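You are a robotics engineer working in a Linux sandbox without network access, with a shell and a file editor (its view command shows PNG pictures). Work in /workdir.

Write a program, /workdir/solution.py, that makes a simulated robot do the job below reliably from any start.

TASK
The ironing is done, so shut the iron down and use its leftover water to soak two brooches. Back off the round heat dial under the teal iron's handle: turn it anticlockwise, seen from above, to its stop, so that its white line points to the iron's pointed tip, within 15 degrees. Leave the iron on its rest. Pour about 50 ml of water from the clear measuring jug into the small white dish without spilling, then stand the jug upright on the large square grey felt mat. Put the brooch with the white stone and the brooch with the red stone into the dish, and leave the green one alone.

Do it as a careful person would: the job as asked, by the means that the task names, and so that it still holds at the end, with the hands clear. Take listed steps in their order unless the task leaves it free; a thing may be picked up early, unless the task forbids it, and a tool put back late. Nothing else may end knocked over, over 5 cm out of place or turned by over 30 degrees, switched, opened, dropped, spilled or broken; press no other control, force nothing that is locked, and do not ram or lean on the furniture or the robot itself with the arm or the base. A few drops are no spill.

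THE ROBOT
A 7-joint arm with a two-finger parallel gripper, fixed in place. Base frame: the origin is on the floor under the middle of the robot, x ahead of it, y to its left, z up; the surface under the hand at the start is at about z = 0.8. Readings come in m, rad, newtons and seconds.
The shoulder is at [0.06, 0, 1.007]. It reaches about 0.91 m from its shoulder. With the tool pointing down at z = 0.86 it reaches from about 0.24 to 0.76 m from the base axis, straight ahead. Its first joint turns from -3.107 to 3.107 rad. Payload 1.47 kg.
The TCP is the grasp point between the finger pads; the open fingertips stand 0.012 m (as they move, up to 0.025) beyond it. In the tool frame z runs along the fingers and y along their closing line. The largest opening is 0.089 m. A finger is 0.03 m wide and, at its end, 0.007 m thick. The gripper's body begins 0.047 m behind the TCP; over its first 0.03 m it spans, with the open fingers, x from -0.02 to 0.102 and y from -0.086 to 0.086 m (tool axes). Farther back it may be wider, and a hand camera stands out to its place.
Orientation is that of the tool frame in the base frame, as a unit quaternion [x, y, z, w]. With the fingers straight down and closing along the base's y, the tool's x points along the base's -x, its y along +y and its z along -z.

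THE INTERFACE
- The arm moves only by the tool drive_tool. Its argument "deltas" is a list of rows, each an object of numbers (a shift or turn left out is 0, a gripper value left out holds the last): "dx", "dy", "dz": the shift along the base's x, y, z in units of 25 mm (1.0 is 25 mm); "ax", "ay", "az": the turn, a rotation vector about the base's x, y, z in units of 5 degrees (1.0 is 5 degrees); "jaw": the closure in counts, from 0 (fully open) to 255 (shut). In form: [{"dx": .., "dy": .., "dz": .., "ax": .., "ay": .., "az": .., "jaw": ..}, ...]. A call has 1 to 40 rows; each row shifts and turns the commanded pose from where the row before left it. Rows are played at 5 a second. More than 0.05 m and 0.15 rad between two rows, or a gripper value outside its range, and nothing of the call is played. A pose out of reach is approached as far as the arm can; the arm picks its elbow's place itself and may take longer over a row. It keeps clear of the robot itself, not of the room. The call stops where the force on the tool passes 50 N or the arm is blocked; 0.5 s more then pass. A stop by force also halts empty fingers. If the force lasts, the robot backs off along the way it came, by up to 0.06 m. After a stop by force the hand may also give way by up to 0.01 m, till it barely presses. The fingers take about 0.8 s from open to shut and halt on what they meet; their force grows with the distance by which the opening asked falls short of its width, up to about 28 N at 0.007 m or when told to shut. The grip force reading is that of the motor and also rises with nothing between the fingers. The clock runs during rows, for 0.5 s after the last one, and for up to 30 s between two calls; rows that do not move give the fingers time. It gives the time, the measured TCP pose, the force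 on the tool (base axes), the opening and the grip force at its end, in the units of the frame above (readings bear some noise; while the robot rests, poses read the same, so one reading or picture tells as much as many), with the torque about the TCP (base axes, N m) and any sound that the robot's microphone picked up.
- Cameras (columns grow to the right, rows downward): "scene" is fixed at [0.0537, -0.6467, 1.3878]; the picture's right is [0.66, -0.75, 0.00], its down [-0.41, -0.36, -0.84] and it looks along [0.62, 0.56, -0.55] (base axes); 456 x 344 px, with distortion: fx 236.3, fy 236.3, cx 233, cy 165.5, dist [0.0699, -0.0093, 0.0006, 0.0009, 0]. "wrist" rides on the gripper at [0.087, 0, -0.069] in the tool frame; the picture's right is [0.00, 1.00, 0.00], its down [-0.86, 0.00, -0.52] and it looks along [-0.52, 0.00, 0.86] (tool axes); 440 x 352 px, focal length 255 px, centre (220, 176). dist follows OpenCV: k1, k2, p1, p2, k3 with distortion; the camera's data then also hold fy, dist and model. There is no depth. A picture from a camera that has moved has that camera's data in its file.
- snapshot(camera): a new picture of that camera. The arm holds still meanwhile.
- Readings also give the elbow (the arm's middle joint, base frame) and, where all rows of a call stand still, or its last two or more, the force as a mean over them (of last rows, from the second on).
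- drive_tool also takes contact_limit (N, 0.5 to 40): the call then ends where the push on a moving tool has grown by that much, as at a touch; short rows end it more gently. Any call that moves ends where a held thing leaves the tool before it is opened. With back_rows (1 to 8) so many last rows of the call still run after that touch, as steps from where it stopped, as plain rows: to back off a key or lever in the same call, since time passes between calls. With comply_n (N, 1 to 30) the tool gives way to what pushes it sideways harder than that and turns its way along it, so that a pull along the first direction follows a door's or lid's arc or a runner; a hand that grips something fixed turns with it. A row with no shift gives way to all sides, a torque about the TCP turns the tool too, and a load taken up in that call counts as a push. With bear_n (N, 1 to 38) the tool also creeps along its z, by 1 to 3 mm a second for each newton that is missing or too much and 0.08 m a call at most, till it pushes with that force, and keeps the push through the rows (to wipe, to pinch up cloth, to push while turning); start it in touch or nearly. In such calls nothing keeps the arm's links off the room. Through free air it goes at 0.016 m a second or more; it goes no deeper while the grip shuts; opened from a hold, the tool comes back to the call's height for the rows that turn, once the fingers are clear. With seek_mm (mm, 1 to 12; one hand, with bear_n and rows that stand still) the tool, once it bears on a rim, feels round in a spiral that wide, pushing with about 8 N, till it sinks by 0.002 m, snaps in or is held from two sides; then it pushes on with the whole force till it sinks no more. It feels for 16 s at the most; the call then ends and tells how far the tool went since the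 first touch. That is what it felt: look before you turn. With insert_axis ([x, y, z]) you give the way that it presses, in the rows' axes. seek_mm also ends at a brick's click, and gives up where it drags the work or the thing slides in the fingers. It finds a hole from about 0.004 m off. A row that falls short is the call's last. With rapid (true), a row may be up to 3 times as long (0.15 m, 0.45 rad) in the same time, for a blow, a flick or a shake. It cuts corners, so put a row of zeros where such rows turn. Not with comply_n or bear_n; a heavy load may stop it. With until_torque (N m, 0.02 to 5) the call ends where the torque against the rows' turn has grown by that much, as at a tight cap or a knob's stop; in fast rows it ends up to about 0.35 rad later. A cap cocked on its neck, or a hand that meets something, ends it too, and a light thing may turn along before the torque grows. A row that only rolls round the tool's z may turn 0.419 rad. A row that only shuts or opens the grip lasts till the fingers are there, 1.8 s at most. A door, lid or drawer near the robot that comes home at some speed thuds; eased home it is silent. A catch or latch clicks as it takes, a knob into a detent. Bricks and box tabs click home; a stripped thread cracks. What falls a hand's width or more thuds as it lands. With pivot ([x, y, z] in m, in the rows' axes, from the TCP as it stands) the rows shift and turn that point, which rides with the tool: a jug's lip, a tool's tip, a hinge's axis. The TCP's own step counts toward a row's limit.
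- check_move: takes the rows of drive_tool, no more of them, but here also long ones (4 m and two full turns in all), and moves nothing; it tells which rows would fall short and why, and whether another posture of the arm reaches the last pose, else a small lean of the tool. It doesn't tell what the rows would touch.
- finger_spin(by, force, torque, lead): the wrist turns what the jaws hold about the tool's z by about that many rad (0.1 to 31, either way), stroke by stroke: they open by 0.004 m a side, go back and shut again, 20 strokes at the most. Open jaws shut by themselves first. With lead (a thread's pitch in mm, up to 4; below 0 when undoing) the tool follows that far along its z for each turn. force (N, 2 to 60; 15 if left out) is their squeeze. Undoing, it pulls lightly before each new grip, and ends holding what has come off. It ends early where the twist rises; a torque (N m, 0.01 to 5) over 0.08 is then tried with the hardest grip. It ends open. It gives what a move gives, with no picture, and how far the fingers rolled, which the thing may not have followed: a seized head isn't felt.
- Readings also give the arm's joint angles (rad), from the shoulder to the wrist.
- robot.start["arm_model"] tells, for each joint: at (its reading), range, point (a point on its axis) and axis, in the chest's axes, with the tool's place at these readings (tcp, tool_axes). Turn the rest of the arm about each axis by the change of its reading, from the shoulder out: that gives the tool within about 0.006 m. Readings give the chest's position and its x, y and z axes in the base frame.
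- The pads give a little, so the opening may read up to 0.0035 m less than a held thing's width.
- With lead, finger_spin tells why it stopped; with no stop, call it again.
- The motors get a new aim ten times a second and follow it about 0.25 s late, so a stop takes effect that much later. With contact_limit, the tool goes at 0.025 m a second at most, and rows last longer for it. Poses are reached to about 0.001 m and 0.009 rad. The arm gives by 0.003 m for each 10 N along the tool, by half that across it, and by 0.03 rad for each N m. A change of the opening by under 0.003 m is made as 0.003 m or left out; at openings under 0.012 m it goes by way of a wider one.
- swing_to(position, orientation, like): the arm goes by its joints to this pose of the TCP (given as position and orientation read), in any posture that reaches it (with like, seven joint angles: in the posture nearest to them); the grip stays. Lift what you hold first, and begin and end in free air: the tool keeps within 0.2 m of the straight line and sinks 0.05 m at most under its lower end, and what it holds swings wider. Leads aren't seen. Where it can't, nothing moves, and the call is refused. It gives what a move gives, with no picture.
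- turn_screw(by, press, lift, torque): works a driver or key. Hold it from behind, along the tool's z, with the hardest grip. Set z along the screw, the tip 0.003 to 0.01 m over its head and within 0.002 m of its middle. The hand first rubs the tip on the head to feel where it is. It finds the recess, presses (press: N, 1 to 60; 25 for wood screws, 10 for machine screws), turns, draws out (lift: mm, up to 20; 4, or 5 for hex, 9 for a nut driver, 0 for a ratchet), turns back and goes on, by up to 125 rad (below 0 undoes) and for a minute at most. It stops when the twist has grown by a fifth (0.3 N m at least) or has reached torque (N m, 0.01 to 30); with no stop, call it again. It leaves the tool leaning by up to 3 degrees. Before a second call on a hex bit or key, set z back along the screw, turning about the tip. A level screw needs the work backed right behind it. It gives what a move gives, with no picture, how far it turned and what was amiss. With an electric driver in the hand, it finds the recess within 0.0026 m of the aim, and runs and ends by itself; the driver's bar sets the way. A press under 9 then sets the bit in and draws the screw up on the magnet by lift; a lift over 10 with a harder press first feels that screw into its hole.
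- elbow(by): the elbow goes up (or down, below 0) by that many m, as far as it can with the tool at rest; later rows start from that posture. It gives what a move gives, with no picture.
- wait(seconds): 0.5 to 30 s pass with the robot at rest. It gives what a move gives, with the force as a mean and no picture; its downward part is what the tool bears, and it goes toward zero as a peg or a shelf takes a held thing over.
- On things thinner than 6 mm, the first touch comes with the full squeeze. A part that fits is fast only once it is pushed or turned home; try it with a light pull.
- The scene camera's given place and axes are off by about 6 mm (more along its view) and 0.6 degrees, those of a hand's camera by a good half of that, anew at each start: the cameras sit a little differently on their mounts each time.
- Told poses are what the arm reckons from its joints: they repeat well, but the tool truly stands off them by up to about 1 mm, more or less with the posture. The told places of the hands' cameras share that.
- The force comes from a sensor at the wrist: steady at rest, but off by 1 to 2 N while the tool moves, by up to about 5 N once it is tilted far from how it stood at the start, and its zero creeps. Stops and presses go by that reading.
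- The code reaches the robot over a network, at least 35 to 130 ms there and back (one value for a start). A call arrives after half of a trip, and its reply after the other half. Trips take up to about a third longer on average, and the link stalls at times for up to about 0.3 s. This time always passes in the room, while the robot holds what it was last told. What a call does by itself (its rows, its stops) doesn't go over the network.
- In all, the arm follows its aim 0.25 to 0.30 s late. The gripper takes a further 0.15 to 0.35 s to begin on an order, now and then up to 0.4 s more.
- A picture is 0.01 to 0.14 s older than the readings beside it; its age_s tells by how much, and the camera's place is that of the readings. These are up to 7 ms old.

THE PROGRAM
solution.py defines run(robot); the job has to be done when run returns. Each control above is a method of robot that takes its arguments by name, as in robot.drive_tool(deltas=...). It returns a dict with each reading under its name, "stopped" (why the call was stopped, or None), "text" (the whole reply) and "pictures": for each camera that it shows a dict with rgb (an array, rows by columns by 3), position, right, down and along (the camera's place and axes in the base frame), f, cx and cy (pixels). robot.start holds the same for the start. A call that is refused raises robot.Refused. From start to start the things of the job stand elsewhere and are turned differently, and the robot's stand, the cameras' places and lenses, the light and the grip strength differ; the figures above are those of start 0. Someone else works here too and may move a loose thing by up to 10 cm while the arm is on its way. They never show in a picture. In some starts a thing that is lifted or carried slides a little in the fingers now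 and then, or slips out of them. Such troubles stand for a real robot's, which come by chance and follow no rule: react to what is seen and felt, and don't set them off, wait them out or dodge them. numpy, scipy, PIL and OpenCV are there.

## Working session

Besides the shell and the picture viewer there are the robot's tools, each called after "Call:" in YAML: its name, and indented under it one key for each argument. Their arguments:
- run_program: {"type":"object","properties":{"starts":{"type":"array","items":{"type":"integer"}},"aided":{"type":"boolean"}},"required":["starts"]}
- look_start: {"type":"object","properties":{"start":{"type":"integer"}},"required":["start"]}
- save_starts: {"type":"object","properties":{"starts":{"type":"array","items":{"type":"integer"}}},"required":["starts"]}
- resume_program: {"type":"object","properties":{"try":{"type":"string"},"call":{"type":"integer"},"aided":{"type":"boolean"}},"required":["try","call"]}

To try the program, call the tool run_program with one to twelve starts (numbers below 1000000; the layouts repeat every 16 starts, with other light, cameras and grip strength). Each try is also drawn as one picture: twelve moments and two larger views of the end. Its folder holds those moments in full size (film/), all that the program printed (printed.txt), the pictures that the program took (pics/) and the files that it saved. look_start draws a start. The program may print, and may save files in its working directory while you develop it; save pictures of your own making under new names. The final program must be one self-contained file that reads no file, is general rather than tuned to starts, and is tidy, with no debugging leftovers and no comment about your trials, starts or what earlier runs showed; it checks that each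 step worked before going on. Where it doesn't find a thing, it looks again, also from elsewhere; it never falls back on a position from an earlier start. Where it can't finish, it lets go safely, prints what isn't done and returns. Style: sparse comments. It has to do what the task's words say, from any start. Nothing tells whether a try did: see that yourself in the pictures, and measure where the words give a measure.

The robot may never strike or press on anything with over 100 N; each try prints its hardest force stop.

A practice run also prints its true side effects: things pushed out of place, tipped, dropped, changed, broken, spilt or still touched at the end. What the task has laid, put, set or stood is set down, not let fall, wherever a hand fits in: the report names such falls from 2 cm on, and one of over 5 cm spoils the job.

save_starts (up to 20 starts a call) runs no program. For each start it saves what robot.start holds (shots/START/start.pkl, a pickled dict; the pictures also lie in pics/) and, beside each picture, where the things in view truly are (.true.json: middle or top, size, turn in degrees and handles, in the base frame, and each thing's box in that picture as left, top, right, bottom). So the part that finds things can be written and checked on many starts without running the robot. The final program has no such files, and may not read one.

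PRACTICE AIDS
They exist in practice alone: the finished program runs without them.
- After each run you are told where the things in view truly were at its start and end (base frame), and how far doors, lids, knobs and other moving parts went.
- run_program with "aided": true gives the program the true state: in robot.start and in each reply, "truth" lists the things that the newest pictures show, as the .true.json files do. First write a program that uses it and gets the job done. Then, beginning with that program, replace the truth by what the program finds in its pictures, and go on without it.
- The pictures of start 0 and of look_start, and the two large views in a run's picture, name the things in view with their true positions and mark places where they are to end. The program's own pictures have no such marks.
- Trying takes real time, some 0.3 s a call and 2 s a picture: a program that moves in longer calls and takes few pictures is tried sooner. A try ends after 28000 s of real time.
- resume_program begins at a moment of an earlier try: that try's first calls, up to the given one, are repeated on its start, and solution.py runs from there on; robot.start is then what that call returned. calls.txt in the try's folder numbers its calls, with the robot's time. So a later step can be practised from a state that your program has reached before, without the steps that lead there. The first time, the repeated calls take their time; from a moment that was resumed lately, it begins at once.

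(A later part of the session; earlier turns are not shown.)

View /workdir/out/a.png

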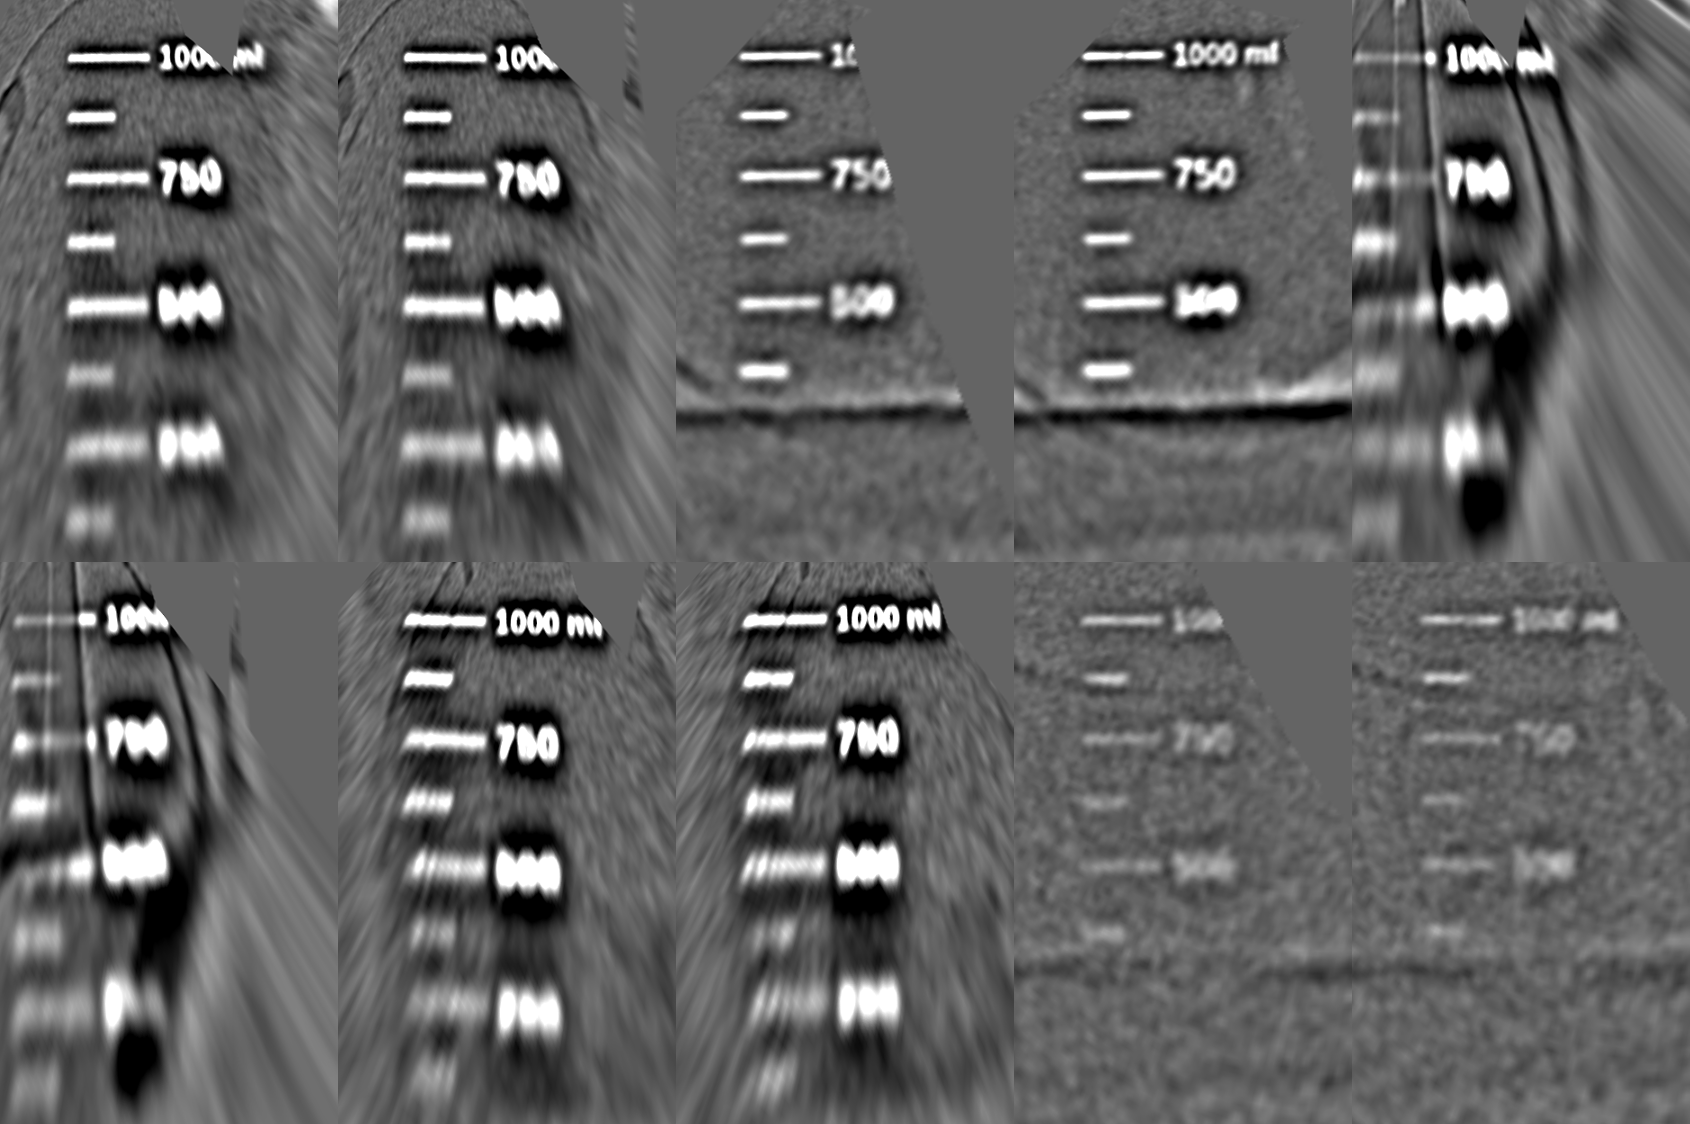

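```bash
cd /workdir && ls && ls dev runs && wc -l src/* && cat src/a_base.py src/b_arm.py
```

```text
__pycache__
dev
mk.sh
out
pics
runs
shots
solution.py
src
start0
dev:
c1.py
data.py
e1.py
e2.py
e3.py
e4.py
e5.py
e6.py
e7.py
fake.py
kin0.py
lib0.py
lib1.py
lk.py
m1.py
m2.py
m3.py
mo.py
mont.py
mv.py
p1.py
plan.py
sim.py
t1.py
t2.py
t3.py
t4.py
t5.py
t6.py
v1.py
v10.py
v11.py
v2.py
v3.py
v4.py
v5.py
v6.py
v7.py
v8.py
v9.py
vis.py
w1.py
wrap.py

runs:
002_start0
003_start0
004_start0
005_start0
006_start0
007_start0
008_start1
008_start7
009_start0
009_start1
009_start2
009_start3
009_start4
009_start5
009_start6
009_start7
010_start10
010_start11
010_start12
010_start13
010_start14
010_start15
010_start8
010_start9
011_start0
012_start0
013_start0
014_start0
015_start1
015_start11
015_start3
015_start4
015_start8
015_start9
  175 src/a_base.py
  166 src/b_arm.py
  159 src/c_picture.py
  221 src/d_things.py
  586 src/e_job.py
 1307 total
"""Turn the iron's dial off, pour 50 ml into the dish, park the jug and soak two brooches."""
import itertools

import cv2
import numpy as np
from scipy import ndimage, optimize
from scipy.spatial.transform import Rotation

UP = np.array([0.0, 0.0, 1.0])
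TABLE = 0.8
MAT_TOP = TABLE + 0.012
MAT_HALF = 0.265
SHOULDER = np.array([0.06, 0.0, 1.007])
CAMERA_AT = np.array([0.087, 0.0, -0.069])
CAMERA_AXES = np.array([[0.0, -0.856, -0.517], [1.0, 0.0, 0.0], [0.0, -0.517, 0.856]])
CAMERA_PITCH = 31.1
FULL_OPENING = 0.0888


class Unfinished(Exception):
    """A step of the job could not be done."""


# ---------------------------------------------------------------- geometry

def turn(vector):
    return Rotation.from_rotvec(vector).as_matrix()


def turn_between(a, b):
    return Rotation.from_matrix(b @ np.swapaxes(a, -1, -2)).as_rotvec()


def rot_x(degrees):
    return turn([np.radians(degrees), 0, 0])


def rot_y(degrees):
    return turn([0, np.radians(degrees), 0])


def rot_z(degrees):
    return turn([0, 0, np.radians(degrees)])


def heading(degrees):
    a = np.radians(degrees)
    return np.stack([np.cos(a), np.sin(a), 0 * a], -1)


def bearing(vector):
    return np.degrees(np.arctan2(vector[1], vector[0]))


def wrap(degrees):
    return (degrees + 180) % 360 - 180


def norm(v):
    return np.linalg.norm(v, axis=-1)


def at_height(point, z):
    return np.array([point[0], point[1], z])


def tool_axes(yaw, lean=0.0):
    """Fingers lean from straight down towards the heading yaw; the camera is on that side."""
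    return rot_z(yaw) @ rot_y(-lean) @ np.diag([1.0, -1.0, -1.0])


def camera_pose(target, distance, yaw, pitch):
    """Tool pose at which the wrist camera looks at target, pitch degrees off the vertical."""
    axes = tool_axes(yaw, pitch + CAMERA_PITCH)
    return np.asarray(target) - axes @ (CAMERA_AT + distance * CAMERA_AXES[:, 2]), axes


def fingertip(opening):
    """How far the fingertips stand beyond the TCP."""
    return np.sqrt(0.055 ** 2 - (0.0355 - (FULL_OPENING - opening) / 2) ** 2) - 0.030


def line(start, end, step=0.03, angle=6.0, ease=False):
    """Poses from start (left out) to end."""
    shift, spin = end[0] - start[0], turn_between(start[1], end[1])
    count = max(1.0, norm(shift) / step, np.degrees(norm(spin)) / angle)
    count = int(np.ceil(count * (1.5 if ease else 1.0) - 1e-6))
    t = np.arange(1, count + 1) / count
    if ease:
        t = t * t * (3 - 2 * t)
    return [(start[0] + u * shift, turn(u * spin) @ start[1]) for u in t]


def polyline(poses, **pace):
    return [p for a, b in zip(poses, poses[1:]) for p in line(a, b, **pace)]


def shifted(pose, shift):
    return pose[0] + shift, pose[1]


def compose(a, b):
    return a[0] + a[1] @ b[0], a[1] @ b[1]


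def inverse(pose):
    return -pose[1].T @ pose[0], pose[1].T


class Kinematics:
    """The arm's model; all methods work on stacks of postures."""

    def __init__(self, start):
        model, chest = start["arm_model"], np.array(start["chest position"])
        self.zero = np.array(model["at"])
        self.limits = np.array(model["range"]) + [0.15, -0.15]
        self.points = np.array(model["point"]) + chest
        self.axes = np.array(model["axis"]) / norm(np.array(model["axis"]))[:, None]
        self.tcp = np.array(model["tcp"]) + chest
        self.tool = Rotation.from_matrix(np.array(model["tool_axes"]).T).as_matrix()
        self.skew = np.cross(np.eye(3), self.axes[:, None])

    def forward(self, q):
        d = (q - self.zero)[..., None, None]
        turns = np.eye(3) + np.sin(d) * self.skew + (1 - np.cos(d)) * (self.skew @ self.skew)
        frame, shift = np.tile(np.eye(3), (len(q), 1, 1)), np.zeros((len(q), 3))
        points, axes = np.empty((2, len(q), 7, 3))
        for i in range(7):
            points[:, i], axes[:, i] = frame @ self.points[i] + shift, frame @ self.axes[i]
            frame = frame @ turns[:, i]
            shift = points[:, i] - frame @ self.points[i]
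        return frame @ self.tcp + shift, frame @ self.tool, points, axes

    def converge(self, q, position, axes, rounds, elbow_up=False):
        """Least-motion inverse kinematics, as the arm does it. Returns postures and misses."""
        for i in range(rounds + 1):
            tcp, tool, points, joint_axes = self.forward(q)
            miss = np.hstack([position - tcp, 0.3 * turn_between(tool, axes)])
            if i == rounds:
                return q, norm(miss)
            jac = np.concatenate([np.cross(joint_axes, tcp[:, None] - points), 0.3 * joint_axes], 2)
            solver = jac @ np.linalg.inv(np.swapaxes(jac, 1, 2) @ jac + 2e-5 * np.eye(6))
            wish = np.zeros_like(q)
            if elbow_up and i < rounds - 4:
                wish[:, 2] = -0.5 * q[:, 2]
            step = wish + np.einsum("nij,nj->ni", solver, miss - np.einsum("nij,ni->nj", jac, wish))
            step *= np.minimum(1, 0.4 / (np.abs(step).max(1, keepdims=True) + 1e-9))
            q = np.clip(q + step, *self.limits.T)

    def postures(self, poses):
        """The best elbow-up posture for each pose, or NaN where there is none."""
        seeds = np.array([[0, 0.3, 0, 1.6, j5, 1.3, j7] for j5 in (0, -1.2, 1.2) for j7 in (0, -2, 2)])
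        position = np.repeat([p for p, _ in poses], len(seeds), 0)
        axes = np.repeat([a for _, a in poses], len(seeds), 0)
        q = np.tile(seeds, (len(poses), 1))
        q[:, 0] = np.arctan2(position[:, 1], position[:, 0] - SHOULDER[0])
        q, miss = self.converge(q, position, axes, 30, elbow_up=True)
        cost = np.abs(q) @ [0, 0, 2, 0, 0.3, 0, 0.1] + 2.0 * (q[:, 5] < 0)
        cost[(miss > 5e-4) | (q[:, 3] < 0.65) | (np.abs(q[:, 2]) > 0.5)] = np.inf
        cost, q = cost.reshape(len(poses), -1), q.reshape(len(poses), -1, 7)
        best = q[np.arange(len(poses)), cost.argmin(1)]
        best[np.isinf(cost.min(1))] = np.nan
        return best

    def track(self, q, position, axes):
        """Postures along a stack of paths, as the arm would follow them, and which paths it can follow."""
        trail, good = [], ~np.isnan(q[:, 0])
        q = np.nan_to_num(q, nan=0.5)
        for i in range(position.shape[1]):
            before, (q, miss) = q, self.converge(q, position[:, i], axes[:, i], 3)
            good &= (miss < 1e-3) & (np.abs(q - before).max(1) < 0.45) & (q[:, 3] > 0.6) & (q[:, 5] > 0.2)
            trail.append(q)
            if not good.any():
                break
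        return np.stack(trail, 1), good


# ---------------------------------------------------------------- the room and the arm

def box(centre, half, yaw=0.0):
    axes = rot_z(yaw)

    def distance(points):
        over = np.abs((points - centre) @ axes) - half
        return norm(np.maximum(over, 0)) + np.minimum(over.max(-1), 0)
    return distance


def post(centre, radius, top):
    def distance(points):
        over = np.stack([norm(points[..., :2] - centre[:2]) - radius, points[..., 2] - top], -1)
        return norm(np.maximum(over, 0)) + np.minimum(over.max(-1), 0)
    return distance


def side_wall(y):
    return lambda points: y - points[..., 1]


def hand_balls(opening):
    """Balls (x, y, z, radius) that cover the hand, in the tool frame."""
    y, tip = opening / 2, fingertip(opening)
    pairs = [(0.008, y + 0.002, tip - 0.007, 0.007), (-0.008, y + 0.002, tip - 0.007, 0.007),
             (0, y + 0.006, tip - 0.03, 0.016), (0, 0.03 + 0.7 * y, -0.055, 0.022), (0, 0.025, -0.095, 0.036)]
    single = [(0, 0, -0.14, 0.05), (0, 0, -0.19, 0.048), (0, 0, -0.25, 0.052), (-0.04, 0, -0.11, 0.025),
              (0.092, 0, -0.078, 0.024), (0.06, 0, -0.115, 0.016)]
    return np.array(pairs + [(x, -y, z, r) for x, y, z, r in pairs] + single)


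class Arm:
    """Moves the robot, keeps track of the commanded pose and knows what is in the way."""

    def __init__(self, robot):
        self.robot, self.model = robot, Kinematics(robot.start)
        self.read(robot.start)
        self.aim = self.pose
        self.mount = np.zeros(6)
        self.room = {"table": lambda points: points[..., 2] - TABLE,
                     "column": post(SHOULDER, 0.085, SHOULDER[2] + 0.06)}

    def read(self, reply):
        self.reply = reply
        self.pose = np.array(reply["position"]), Rotation.from_quat(reply["orientation"]).as_matrix()
        self.joints = np.array(reply["joint angles"])
        self.opening = reply["grip_width"]
        return reply

    def clearance(self, q, opening=None, load=None, ignore=()):
        """For each posture, the least gap between the room and the arm with its load (tool frame points)."""
        tcp, tool, joints, _ = self.model.forward(q)
        balls = hand_balls(self.opening if opening is None else opening)
        if load is not None:
            balls = np.vstack([balls, np.c_[load, np.zeros(len(load))]])
        share = np.linspace(0.25, 1, 5)[:, None]
        points = np.hstack([tcp[:, None] + balls[:, :3] @ np.swapaxes(tool, 1, 2),
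                            joints[:, 3:4] * (1 - share) + joints[:, 5:6] * share])
        radii = np.r_[balls[:, 3], [0.06] * len(share)]
        return np.min([(distance(points) - radii).min(1)
                       for name, distance in self.room.items() if not name.startswith(ignore)], 0)

    def rehearse(self, paths, start=None, **body):
        """The least gap along each of some equally long paths (-1: out of reach), and the postures on them."""
        q = self.model.postures([path[0] for path in paths]) if start is None else np.tile(start, (len(paths), 1))
        trail, good = self.model.track(q, *(np.array([[pose[i] for pose in path] for path in paths]) for i in (0, 1)))
        return np.array([self.clearance(t, **body).min() if ok else -1 for t, ok in zip(trail, good)]), trail

    def accepts(self, poses):
        """Whether the robot itself expects to reach all of the poses."""
        keep = np.unique(np.linspace(len(poses) - 1, 0, 40).round().astype(int))
        return "would fall short" not in self.robot.check_move(deltas=self.rows([poses[i] for i in keep]))["text"]

    def rows(self, poses, jaw=None):
        rows = []
        for a, b in zip([self.aim] + poses, poses):
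            step = np.r_[(b[0] - a[0]) / 0.025, np.degrees(turn_between(a[1], b[1])) / 5]
            rows.append(dict(zip(("dx", "dy", "dz", "ax", "ay", "az"), step.tolist())))
            if jaw is not None:
                rows[-1]["jaw"] = jaw
        return rows

    def follow(self, poses, jaw=None, **options):
        """Drive through the poses. Returns why the arm stopped early, or None."""
        size = int(np.ceil(len(poses) / np.ceil(len(poses) / 40)))
        for i in range(0, len(poses), size):
            part = poses[i:i + size]
            reply = self.read(self.robot.drive_tool(deltas=self.rows(part, jaw), **options))
            if reply["stopped"]:
                self.aim = self.pose
                return reply["stopped"]
            self.aim = part[-1]
            if norm(self.pose[0] - self.aim[0]) > 0.015:
                raise Unfinished("the arm could not follow its path")
        return None

    def move(self, pose, step=0.02, angle=5.0, jaw=None):
        stopped = self.follow(line(self.aim, pose, step, angle, ease=True), jaw)
        if stopped:
            raise Unfinished(f"the arm was stopped: {stopped}")

    def feel(self, pose, step=0.001, limit=4.0):
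        """Creep towards the pose. Returns whether something was touched on the way."""
        return self.follow(line(self.aim, pose, step, 2.0), contact_limit=limit) is not None

    def grip(self, opening):
        jaw = int(round(255 * (1 - np.clip(opening / FULL_OPENING, 0, 1))))
        self.follow([self.aim] * 2, jaw)
        return self.opening

    def weigh(self, seconds=1.0):
        return -self.read(self.robot.wait(seconds=seconds))["mean force"][2]

    def routes(self, goal):
        """Lists of postures to swing through, on clear ways to the goal posture."""
        ends = np.array([self.joints, goal])
        needed = min(0.025, self.clearance(ends).min() - 0.004)
        tcp, tool = self.model.forward(ends)[:2]
        raised = ends
        for share in (0.3, 0.6, 1.0):
            inwards = (at_height([0.42, 0.05], 0) - tcp) * [0.2, 0.2, 0]
            raised = self.model.converge(raised, tcp + share * (inwards + 0.15 * UP), tool, 6)[0]
        first, last = (np.array([0.2, -0.3, 0, 1.9, 0, 1.4, q[6]]) for q in ends)
        for vias in ([], [raised[0]], [raised[1]], list(raised), [first], [last], [first, last],
                     [raised[0], first], [last, raised[1]], [raised[0], first, last, raised[1]]):
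            stops = [ends[0]] + vias + [goal]
            path = np.vstack([np.linspace(a, b, 25) for a, b in zip(stops, stops[1:])])
            if self.clearance(path).min() >= needed:
                yield stops[1:]

    def swing(self, q):
        tcp, tool = (part[0] for part in self.model.forward(q[None])[:2])
        try:
            self.read(self.robot.swing_to(position=tcp.tolist(), like=q.tolist(),
                                          orientation=Rotation.from_matrix(tool).as_quat().tolist()))
        except self.robot.Refused:
            return False
        self.aim = self.pose if self.reply["stopped"] else (tcp, tool)
        if self.reply["stopped"]:
            raise Unfinished(f"the arm was stopped: {self.reply['stopped']}")
        return True

    def travel(self, pose, posture=None):
        """Swing the empty hand to the pose. Returns False where there is no clear way."""
        goal = self.model.postures([pose])[0] if posture is None else posture
        if np.isnan(goal[0]) or self.clearance(goal[None])[0] < 0.005:
            return False
        for _ in range(3):
            route = next((r for r in self.routes(goal) if self.swing(r[0])), None)
            if route is None:
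                return False
            if all(self.swing(q) for q in route[1:]):
                return True
        return False

    def look(self):
        return Picture(self.robot.snapshot(camera="wrist")["pictures"]["wrist"], self.mount, self.opening)

    def imagine(self, pose, opening):
        """A stand-in for the picture from a tool pose, to tell what would be in view."""
        data = dict(self.robot.start["pictures"]["wrist"], position=pose[0] + pose[1] @ CAMERA_AT)
        data.update(zip(("right", "down", "along"), (pose[1] @ CAMERA_AXES).T))
        return Picture(data, self.mount, opening)
```

```bash
cd /workdir && cat src/c_picture.py src/d_things.py
```

```text
# ---------------------------------------------------------------- pictures

CHANNELS = {"grey": (1 / 3, 1 / 3, 1 / 3), "teal": (-1, 0.5, 0.5), "gold": (0.5, 0.5, -1)}


def sample(image, uv):
    """Bilinear samples of an image at pixel places of any shape; zero outside it."""
    flat = np.clip(uv, -9, 9999).astype(np.float32).reshape(-1, 2)
    padded = np.pad(flat, ((0, 1024 - len(flat) % 1024), (0, 0))).reshape(-1, 1024, 2)
    values = cv2.remap(image, padded, None, cv2.INTER_LINEAR)
    return values.reshape(-1, *image.shape[2:])[:len(flat)].reshape(uv.shape[:-1] + image.shape[2:])


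def smooth(image, sigma):
    return cv2.GaussianBlur(image, (0, 0), sigma)


def disc(radius, inner=0.0):
    """Averaging kernel over a disc or ring, radii in pixels."""
    span = np.arange(-int(radius) - 1, int(radius) + 2)
    r = np.hypot(span, span[:, None])
    kernel = np.clip(radius + 0.5 - r, 0, 1) * (np.clip(r + 0.5 - inner, 0, 1) if inner else 1)
    return (kernel / kernel.sum()).astype(np.float32)


def strokes(points):
    """The short segments between consecutive points of a line."""
    return np.stack([points[..., :-1, :], points[..., 1:, :]], -2)


def circles(centres, radii, count=72):
    return strokes(centres[..., None, :] + np.asarray(radii)[..., None, None]
                   * heading(np.linspace(0, 360, count + 1)))


def climb(score, x, spread, rounds=14, count=120):
    """Cross-entropy search for the parameters with the best score; score takes a stack of them."""
    random, x, cover = np.random.default_rng(1), np.array(x, float), np.diag(np.square(spread))
    for _ in range(rounds):
        trials = x + random.normal(size=(count, len(x))) @ np.linalg.cholesky(cover).T
        trials[0] = x
        elite = trials[np.argsort(-score(trials))[:count // 8]]
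        cover = 0.3 * cover + 0.7 * (elite - x).T @ (elite - x) / len(elite)
        x = elite.mean(0)
    return x, float(score(x[None])[0])


class Picture:
    """A wrist picture. mount corrects the camera's told place: a shift and a turn in its own axes."""

    def __init__(self, data, mount, opening=FULL_OPENING):
        self.data, self.layers = data, {}
        self.rgb = np.asarray(data["rgb"], np.float32)
        self.f, self.centre = data["f"], np.array([data["cx"], data["cy"]]) - 0.5
        told = np.stack([data["right"], data["down"], data["along"]], 1)
        self.position = np.asarray(data["position"]) + told @ mount[:3]
        self.axes = told @ turn(mount[3:])
        self.tool = told @ CAMERA_AXES.T
        self.tcp = np.asarray(data["position"]) - self.tool @ CAMERA_AT
        self.free = np.zeros(self.rgb.shape[:2], np.float32)
        self.free[3:-3, 3:-3] = 1
        tip = fingertip(opening)
        for side in (-1, 1):
            self.hide(self.tcp + np.array([(x, side * (opening / 2 + y), tip + z) for x in (-0.017, 0.018) for y, z in
                                           ((-0.002, 0.002), (0.01, 0.002), (-0.003, -0.07), (0.036, -0.06))]) @ self.tool.T)

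    def hide(self, points):
        cv2.fillConvexPoly(self.free, cv2.convexHull(self.project(points).astype(np.int32)), 0)

    def project(self, points):
        local = (points - self.position) @ self.axes
        return self.centre + self.f * local[..., :2] / np.maximum(local[..., 2:], 0.005)

    def ground(self, uv, z):
        rays = np.concatenate([(uv - self.centre) / self.f, np.ones_like(uv[..., :1])], -1) @ self.axes.T
        return self.position + rays * (z - self.position[2]) / np.minimum(rays[..., 2:], -0.05)

    def seen(self, points):
        return sample(self.free, self.project(points)) > 0.5

    def colours(self, points):
        return sample(self.rgb, self.project(points))

    def plan(self, centre, half, pixel):
        """The level plane round centre as seen from above: its points, colours and what is in view."""
        span = np.arange(-half, half + pixel / 2, pixel)
        points = centre + np.stack(np.broadcast_arrays(span[:, None], span, 0.0), -1)
        uv = self.project(points)
        return points, sample(self.rgb, uv), sample(self.free, uv) > 0.5

    def layer(self, channel, kind, blur):
        """First or second derivatives of a channel, in units of their usual size."""
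        if (channel, kind, blur) not in self.layers:
            image = self.rgb @ np.float32(CHANNELS[channel])
            light = self.rgb.mean(2) + 10
            if channel == "grey":
                light = smooth(light, 6)
            else:
                image, light = image / light, 1
            down, right = np.gradient(smooth(image, blur))
            parts = [right, down] if kind == "step" else [*np.gradient(right)[::-1], np.gradient(down)[0]]
            parts = np.dstack([part / light for part in parts])
            self.layers[channel, kind, blur] = parts / (np.median(norm(parts)) + 1e-6) * self.free[..., None]
        return self.layers[channel, kind, blur]

    def contrast(self, segments, blur, kind="step", channel="grey"):
        """How much the channel rises to each segment's left (step), or peaks on it (ridge)."""
        uv = self.project(segments)
        along = uv[..., 1, :] - uv[..., 0, :]
        along /= norm(along)[..., None] + 1e-9
        x, y = along[..., 1], -along[..., 0]
        d = sample(self.layer(channel, kind, blur), (uv[..., 0, :] + uv[..., 1, :]) / 2)
        if kind == "step":
            return np.arcsinh((d[..., 0] * x + d[..., 1] * y) / 3)
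        return np.arcsinh(-(d[..., 0] * x * x + 2 * d[..., 1] * x * y + d[..., 2] * y * y) / 3)

    def search(self, outline, z, stride, region, count=4, **how):
        """The places at height z, within the region, where an outline fits best."""
        rows, columns = self.free.shape
        places = self.ground(np.mgrid[:columns:stride, :rows:stride].T.astype(float), z)
        inside = region(places)
        scores = np.full(inside.shape, -9.0)
        parts = np.array_split(places[inside], 1 + inside.sum() // 3000)
        scores[inside] = np.concatenate([self.contrast(p[:, None, None] + outline, **how).mean(1) for p in parts])
        peaks = inside & (scores == ndimage.maximum_filter(scores, 7))
        return places[peaks][np.argsort(-scores[peaks])[:count]]

    def settle(self, outline, place, **how):
        """Slide an outline to where it fits best near the place. Returns that place and the fit."""
        def score(xy):
            return self.contrast(np.c_[xy, 0 * xy[:, 0] + place[2]][:, None, None] + outline, **how).mean(1)
        xy, fit = climb(score, place[:2], [1.5 * norm(place - self.position) / self.f] * 2, 8, 48)
        return at_height(xy, place[2]), fit


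def calibrate(pictures):
    """The camera's mount, from where the outlines of the open fingers lie in its pictures."""
    inner, outer, x, tip = 0.0455, 0.0534, 0.015, 0.012
    sides = [((x, outer, tip - 0.011), (x, outer, tip)), ((x, outer, tip), (x, inner + 0.002, tip)),
             ((x - 0.003, inner, tip - 0.0004), (0.003 - x, inner, tip - 0.0004)),
             ((-x, inner, tip - 0.003), (-x, inner, tip - 0.034))]
    edge = np.vstack([strokes(np.linspace(a, b, 17)) for a, b in sides])
    outline = np.vstack([edge[:, ::-1], edge * [1, -1, 1]])
    nominal = dict(pictures[0].data, position=CAMERA_AT, **dict(zip(("right", "down", "along"), CAMERA_AXES.T)))
    views = [Picture(dict(nominal, rgb=p.rgb), np.zeros(6)) for p in pictures]
    for view in views:
        view.free[:] = 1
    spread = np.array([0.003] * 3 + [0.004] * 3)

    def score(mounts, blur):
        local = (outline - CAMERA_AT) @ CAMERA_AXES - mounts[:, None, None, :3]
        moved = local @ turn(mounts[:, 3:])[:, None] @ CAMERA_AXES.T + CAMERA_AT
        fit = np.mean([view.contrast(moved, blur).mean(-1) for view in views], 0)
        return fit - 0.004 * np.square(mounts / spread).sum(1)

    mount = climb(lambda m: score(m, 3.0), np.zeros(6), spread, 10, 240)[0]
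    return climb(lambda m: score(m, 1.0), mount, spread / 3, 20)


# ---------------------------------------------------------------- finding the things

DISH_RADIUS, DISH_TOP = 0.055, TABLE + 0.024
DISH_FLAT, DISH_FLOOR, DISH_SLOPE = 0.0297, TABLE + 0.0064, 0.77
BROOCH_RADIUS, BROOCH_PLATE = 0.016, MAT_TOP + 0.003
DIAL_RADIUS, DIAL_TOP, IRON_DECK = 0.02, TABLE + 0.089, TABLE + 0.081
ORIGIN = np.zeros(3)


def on_table(places):
    return (places[..., 0] > 0.2) & (norm(places - at_height(SHOULDER, TABLE)) < 0.9)


def around(centre, radius):
    return lambda places: on_table(places) & (norm((places - centre)[..., :2]) < radius)


def ring_colours(picture, centre, radii):
    points = circles(centre, np.asarray(radii), 36)[..., 0, :].reshape(-1, 3)
    return picture.colours(points)[picture.seen(points)]


def find_dish(picture, region=on_table):
    """The middle of the dish's rim and how well it fits, or None."""
    found = []
    for place in picture.search(circles(ORIGIN, DISH_RADIUS, 32), DISH_TOP, 3, region, blur=2.0):
        place, fit = picture.settle(circles(ORIGIN, DISH_RADIUS), place, blur=1.2)
        inside, outside = ring_colours(picture, place, [0.05, 0.052]), ring_colours(picture, place, [0.06, 0.064])
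        if fit > 1.2 and len(inside) > 36 and len(outside) > 18:
            colour = np.median(inside, 0)
            if colour.mean() > 1.1 * np.median(outside) and np.ptp(colour) < 0.3 * colour.max():
                found.append((place, fit))
    return max(found, key=lambda f: f[1], default=None)


def find_brooches(picture, region=on_table, z=BROOCH_PLATE):
    """Each brooch in view as (stone's colour, place, fit)."""
    found, outline = [], circles(ORIGIN, BROOCH_RADIUS, 40)
    for place in picture.search(circles(ORIGIN, BROOCH_RADIUS, 16), z, 2, region, 8, blur=1.8, channel="gold"):
        place, fit = picture.settle(outline, place, blur=1.2, channel="gold")
        sectors = picture.contrast(place + outline, 1.2, channel="gold").reshape(8, -1).mean(1)
        stone = ring_colours(picture, place + 0.005 * UP, [0.002, 0.004, 0.005])
        pearls = ring_colours(picture, place + 0.002 * UP, [0.011, 0.013])
        ground = ring_colours(picture, place, [0.022, 0.026])
        if fit < 1.0 or np.sort(sectors)[1] < 0.3 * fit or len(stone) < 90 or len(pearls) < 50 or len(ground) < 30:
            continue
        ground = np.median(ground, 0) + 8
        tint = np.log((np.median(stone, 0) + 8) / ground)
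        if np.percentile(pearls.mean(1) + 8, 85) < 1.05 * ground.mean() or np.ptp(ground) > 0.3 * ground.max():
            continue
        if tint[0] - tint[1] > 0.35 and tint[2] > tint[1] - 0.15:
            found.append(("red", place, fit))
        elif tint[1] - tint[0] > 0.25:
            found.append(("green", place, fit))
        elif tint.min() > 0.05 and np.ptp(tint) < 0.25:
            found.append(("white", place, fit))
    return found


def teal_mask(picture):
    rgb = smooth(picture.rgb, 1.0) + 8
    rgb /= np.median(rgb / rgb.mean(2, keepdims=True), (0, 1))
    red, green, blue = np.log(rgb).transpose(2, 0, 1)
    return (np.minimum(green, blue) - red > 0.14) & (np.abs(green - blue) < 0.2) & (picture.free > 0)


def find_iron(picture):
    """The place of the iron's tip, the heading from its heel to its tip and how central it is, or None."""
    teal = cv2.morphologyEx(teal_mask(picture).astype(np.uint8), cv2.MORPH_OPEN, np.ones((2, 2)))
    labels, count = ndimage.label(cv2.morphologyEx(teal, cv2.MORPH_CLOSE, np.ones((21, 21))))
    if not count:
        return None
    body = (labels == 1 + np.bincount(labels.ravel())[1:].argmax()) & (teal > 0)
    hull = cv2.convexHull(np.argwhere(body)[:, ::-1].astype(np.int32))
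    uv = np.argwhere(cv2.fillConvexPoly(np.zeros_like(teal), hull, 1))[:, ::-1].astype(float)
    points = picture.ground(uv, TABLE + 0.035)
    middle = points.mean(0)
    axis = np.linalg.svd(points - middle, full_matrices=False)[2][0]
    along = (points - middle) @ axis
    if np.mean(along ** 3) < 0:
        axis, along = -axis, -along
    if not 0.25 < np.ptp(along) < 0.35:
        return None
    tip = picture.ground(uv[along > along.max() - 0.006].mean(0), TABLE + 0.018)
    return tip, bearing(axis), picture.f / (picture.f + norm(uv.mean(0) - picture.centre))


def find_dial(picture, near):
    """The middle of the dial's top and the heading of its white line (None if unseen), or None."""
    outline = circles(ORIGIN, DIAL_RADIUS, 48)
    facing = outline.mean(1) @ (picture.position - near) > 0
    outline = np.where(facing[:, None, None], outline + (IRON_DECK - DIAL_TOP) * UP, outline * 0.97)
    places = picture.search(outline, DIAL_TOP, 3, around(near, 0.13), blur=2.0, channel="teal")
    fits = [picture.settle(outline, place, blur=1.2, channel="teal") for place in places]
    place, fit = max(fits, key=lambda f: f[1], default=(None, 0))
    if fit < 1.3:
        return None
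    headings = np.arange(0.0, 360.0)
    red = picture.colours(place + 0.002 * UP + np.linspace(0.009, 0.016, 8)[:, None, None] * heading(headings))[..., 0]
    line_like = ndimage.gaussian_filter1d(np.percentile(red, 30, axis=0), 2, mode="wrap")
    clear = line_like.max() > 1.5 * np.median(line_like) + 8
    return place, headings[line_like.argmax()] if clear else None


def find_mat(picture):
    """The middle of the mat's top, its heading and the fit, or None."""
    side = strokes(np.linspace([MAT_HALF, -MAT_HALF, 0], [MAT_HALF, MAT_HALF, 0], 41))
    square = np.vstack([side @ rot_z(a).T for a in (0, 90, 180, 270)])

    def score(x, blur):
        return picture.contrast(placed(square, x, MAT_TOP), blur).mean(1)

    grey = smooth(picture.rgb.mean(2), 1.5)
    rough = smooth(np.hypot(*np.gradient(grey)) / (grey + 10), 2.5)
    plain = (rough < np.percentile(rough, 45)) & (grey > np.median(grey)) & (picture.free > 0)
    labels, count = ndimage.label(plain)
    if not count:
        return None
    uv = np.argwhere(labels == 1 + np.bincount(labels.ravel())[1:].argmax()).mean(0)[::-1]
    guess = np.r_[picture.ground(uv, MAT_TOP)[:2], 0]
    fits = []
    for yaw in (-30, 0, 30):
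        x = climb(lambda x: score(x, 5.0), guess + [0, 0, yaw], [0.08, 0.08, 10], 10, 500)[0]
        fits.append(climb(lambda x: score(x, 1.5), x, [0.006, 0.006, 1], 8))
    x, fit = max(fits, key=lambda f: f[1])
    return (at_height(x, MAT_TOP), x[2], fit) if fit > 0.85 else None


JUG_HEIGHT, JUG_FLOOR, JUG_RADIUS = 0.146, 0.006, 0.0589
LIP, SPILL_RADIUS = np.array([0.0707, 0.0, JUG_HEIGHT]), 0.066


def rim_radius(degrees):
    return JUG_RADIUS + (LIP[0] - JUG_RADIUS) * np.exp(-np.square(wrap(degrees) / 16.8))


def jug_outline():
    """The rim and the top of the handle in the jug's frame: x to the spout, z up from its foot."""
    angles = np.r_[-40:40:2.0, 40:321:4.0]
    rim = strokes(rim_radius(angles)[:, None] * heading(angles) + JUG_HEIGHT * UP)
    bars = [strokes(np.linspace([-0.062, y, 0.138], [-0.086, y, 0.138], 7)) for y in (-0.008, 0.008)]
    return np.vstack([rim] + bars)


def placed(outline, x, z):
    """Copies of an outline for a stack of (x, y, heading)."""
    turns = turn(np.radians(x[:, 2:3]) * UP)
    return outline @ np.swapaxes(turns, 1, 2)[:, None] + np.c_[x[:, :2], 0 * x[:, 0] + z][:, None, None]


def find_jug(picture, region=on_table, z=TABLE, least=1.0):
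    """The middle of the standing jug's foot, the heading of its spout and the fit, or None."""
    outline, fits = jug_outline(), []

    def score(x):
        return picture.contrast(placed(outline, x, z), 1.0, "ridge").mean(1)

    for place in picture.search(circles(ORIGIN, JUG_RADIUS, 48), z + JUG_HEIGHT, 1, region, blur=1.2, kind="ridge"):
        place = picture.settle(circles(ORIGIN, JUG_RADIUS), place, blur=1.0, kind="ridge")[0]
        turns = np.array([[*place[:2], a] for a in range(0, 360, 2)])
        fits.append(climb(score, turns[score(turns).argmax()], [0.001, 0.001, 2], 8, 64))
    x, fit = max(fits, key=lambda f: f[1], default=(None, 0))
    return (at_height(x, z), x[2], fit) if fit > least else None


def inner_radius(height):
    return 0.0485 + 0.068 * (height - JUG_FLOOR)


def water_level(pictures, foot):
    """Height of the water's surface in the standing jug."""
    levels = np.arange(0.015, 0.12, 0.0005)
    rings = circles(foot + levels[:, None] * UP, inner_radius(levels) + 0.0005, 120)
    fit = sum(p.contrast(rings, 1.2, channel="teal").mean(1) for p in pictures)
    return levels[fit.argmax()]


def jug_volume(level):
    """Millilitres in the standing jug."""
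    a, b = inner_radius(JUG_FLOOR), inner_radius(level)
    return 1e6 * np.pi * (level - JUG_FLOOR) * (a * a + a * b + b * b) / 3


def tilt_that_keeps(volume):
    """The tilt at which the jug holds just so many millilitres."""
    tilts, z = np.arange(89.0, 5.0, -0.5), np.arange(JUG_FLOOR, JUG_HEIGHT, 0.001) + 0.0005
    r = inner_radius(z)
    dry = np.clip((SPILL_RADIUS - (JUG_HEIGHT - z) / np.tan(np.radians(tilts))[:, None]) / r, -1, 1)
    held = 1e3 * np.sum(r * r * (np.arccos(dry) - dry * np.sqrt(1 - dry * dry)), 1)
    return float(np.interp(volume, held, tilts))


def dish_depth(radius):
    return DISH_SLOPE * np.maximum(radius - DISH_FLAT, 0)


def dish_water(picture, dish):
    """Millilitres in the dish, from the size of the water's tinted disc."""
    radii = np.arange(0.02, 0.0525, 0.0001)
    rings = circles(at_height(dish, DISH_FLOOR) + dish_depth(radii)[:, None] * UP, radii, 120)
    seen = picture.seen(rings[:, :, 0])
    fit = picture.contrast(rings, 1.0, channel="teal").sum(1) / np.maximum(seen.sum(1), 30)
    r = radii[fit.argmax()]
    if fit.max() < 0.9:
        return 0.0
    return 1e6 * np.pi * dish_depth(r) * (r * r + r * DISH_FLAT + DISH_FLAT ** 2) / 3


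def find_bottle(picture):
    """The foot of the blue spray bottle, or None."""
    red, green, blue = np.log(smooth(picture.rgb, 1.0) + 8).transpose(2, 0, 1)
    labels, count = ndimage.label((blue - np.maximum(red, green) > 0.35) & (picture.free > 0))
    sizes = np.bincount(labels.ravel())[1:]
    if not count or sizes.max() < 60:
        return None
    points = picture.ground(np.argwhere(labels == 1 + sizes.argmax())[:, ::-1].astype(float), TABLE)
    outwards = (points - picture.position) * [1, 1, 0]
    nearest = norm(outwards).argmin()
    return points[nearest] + 0.025 * outwards[nearest] / norm(outwards[nearest])
```

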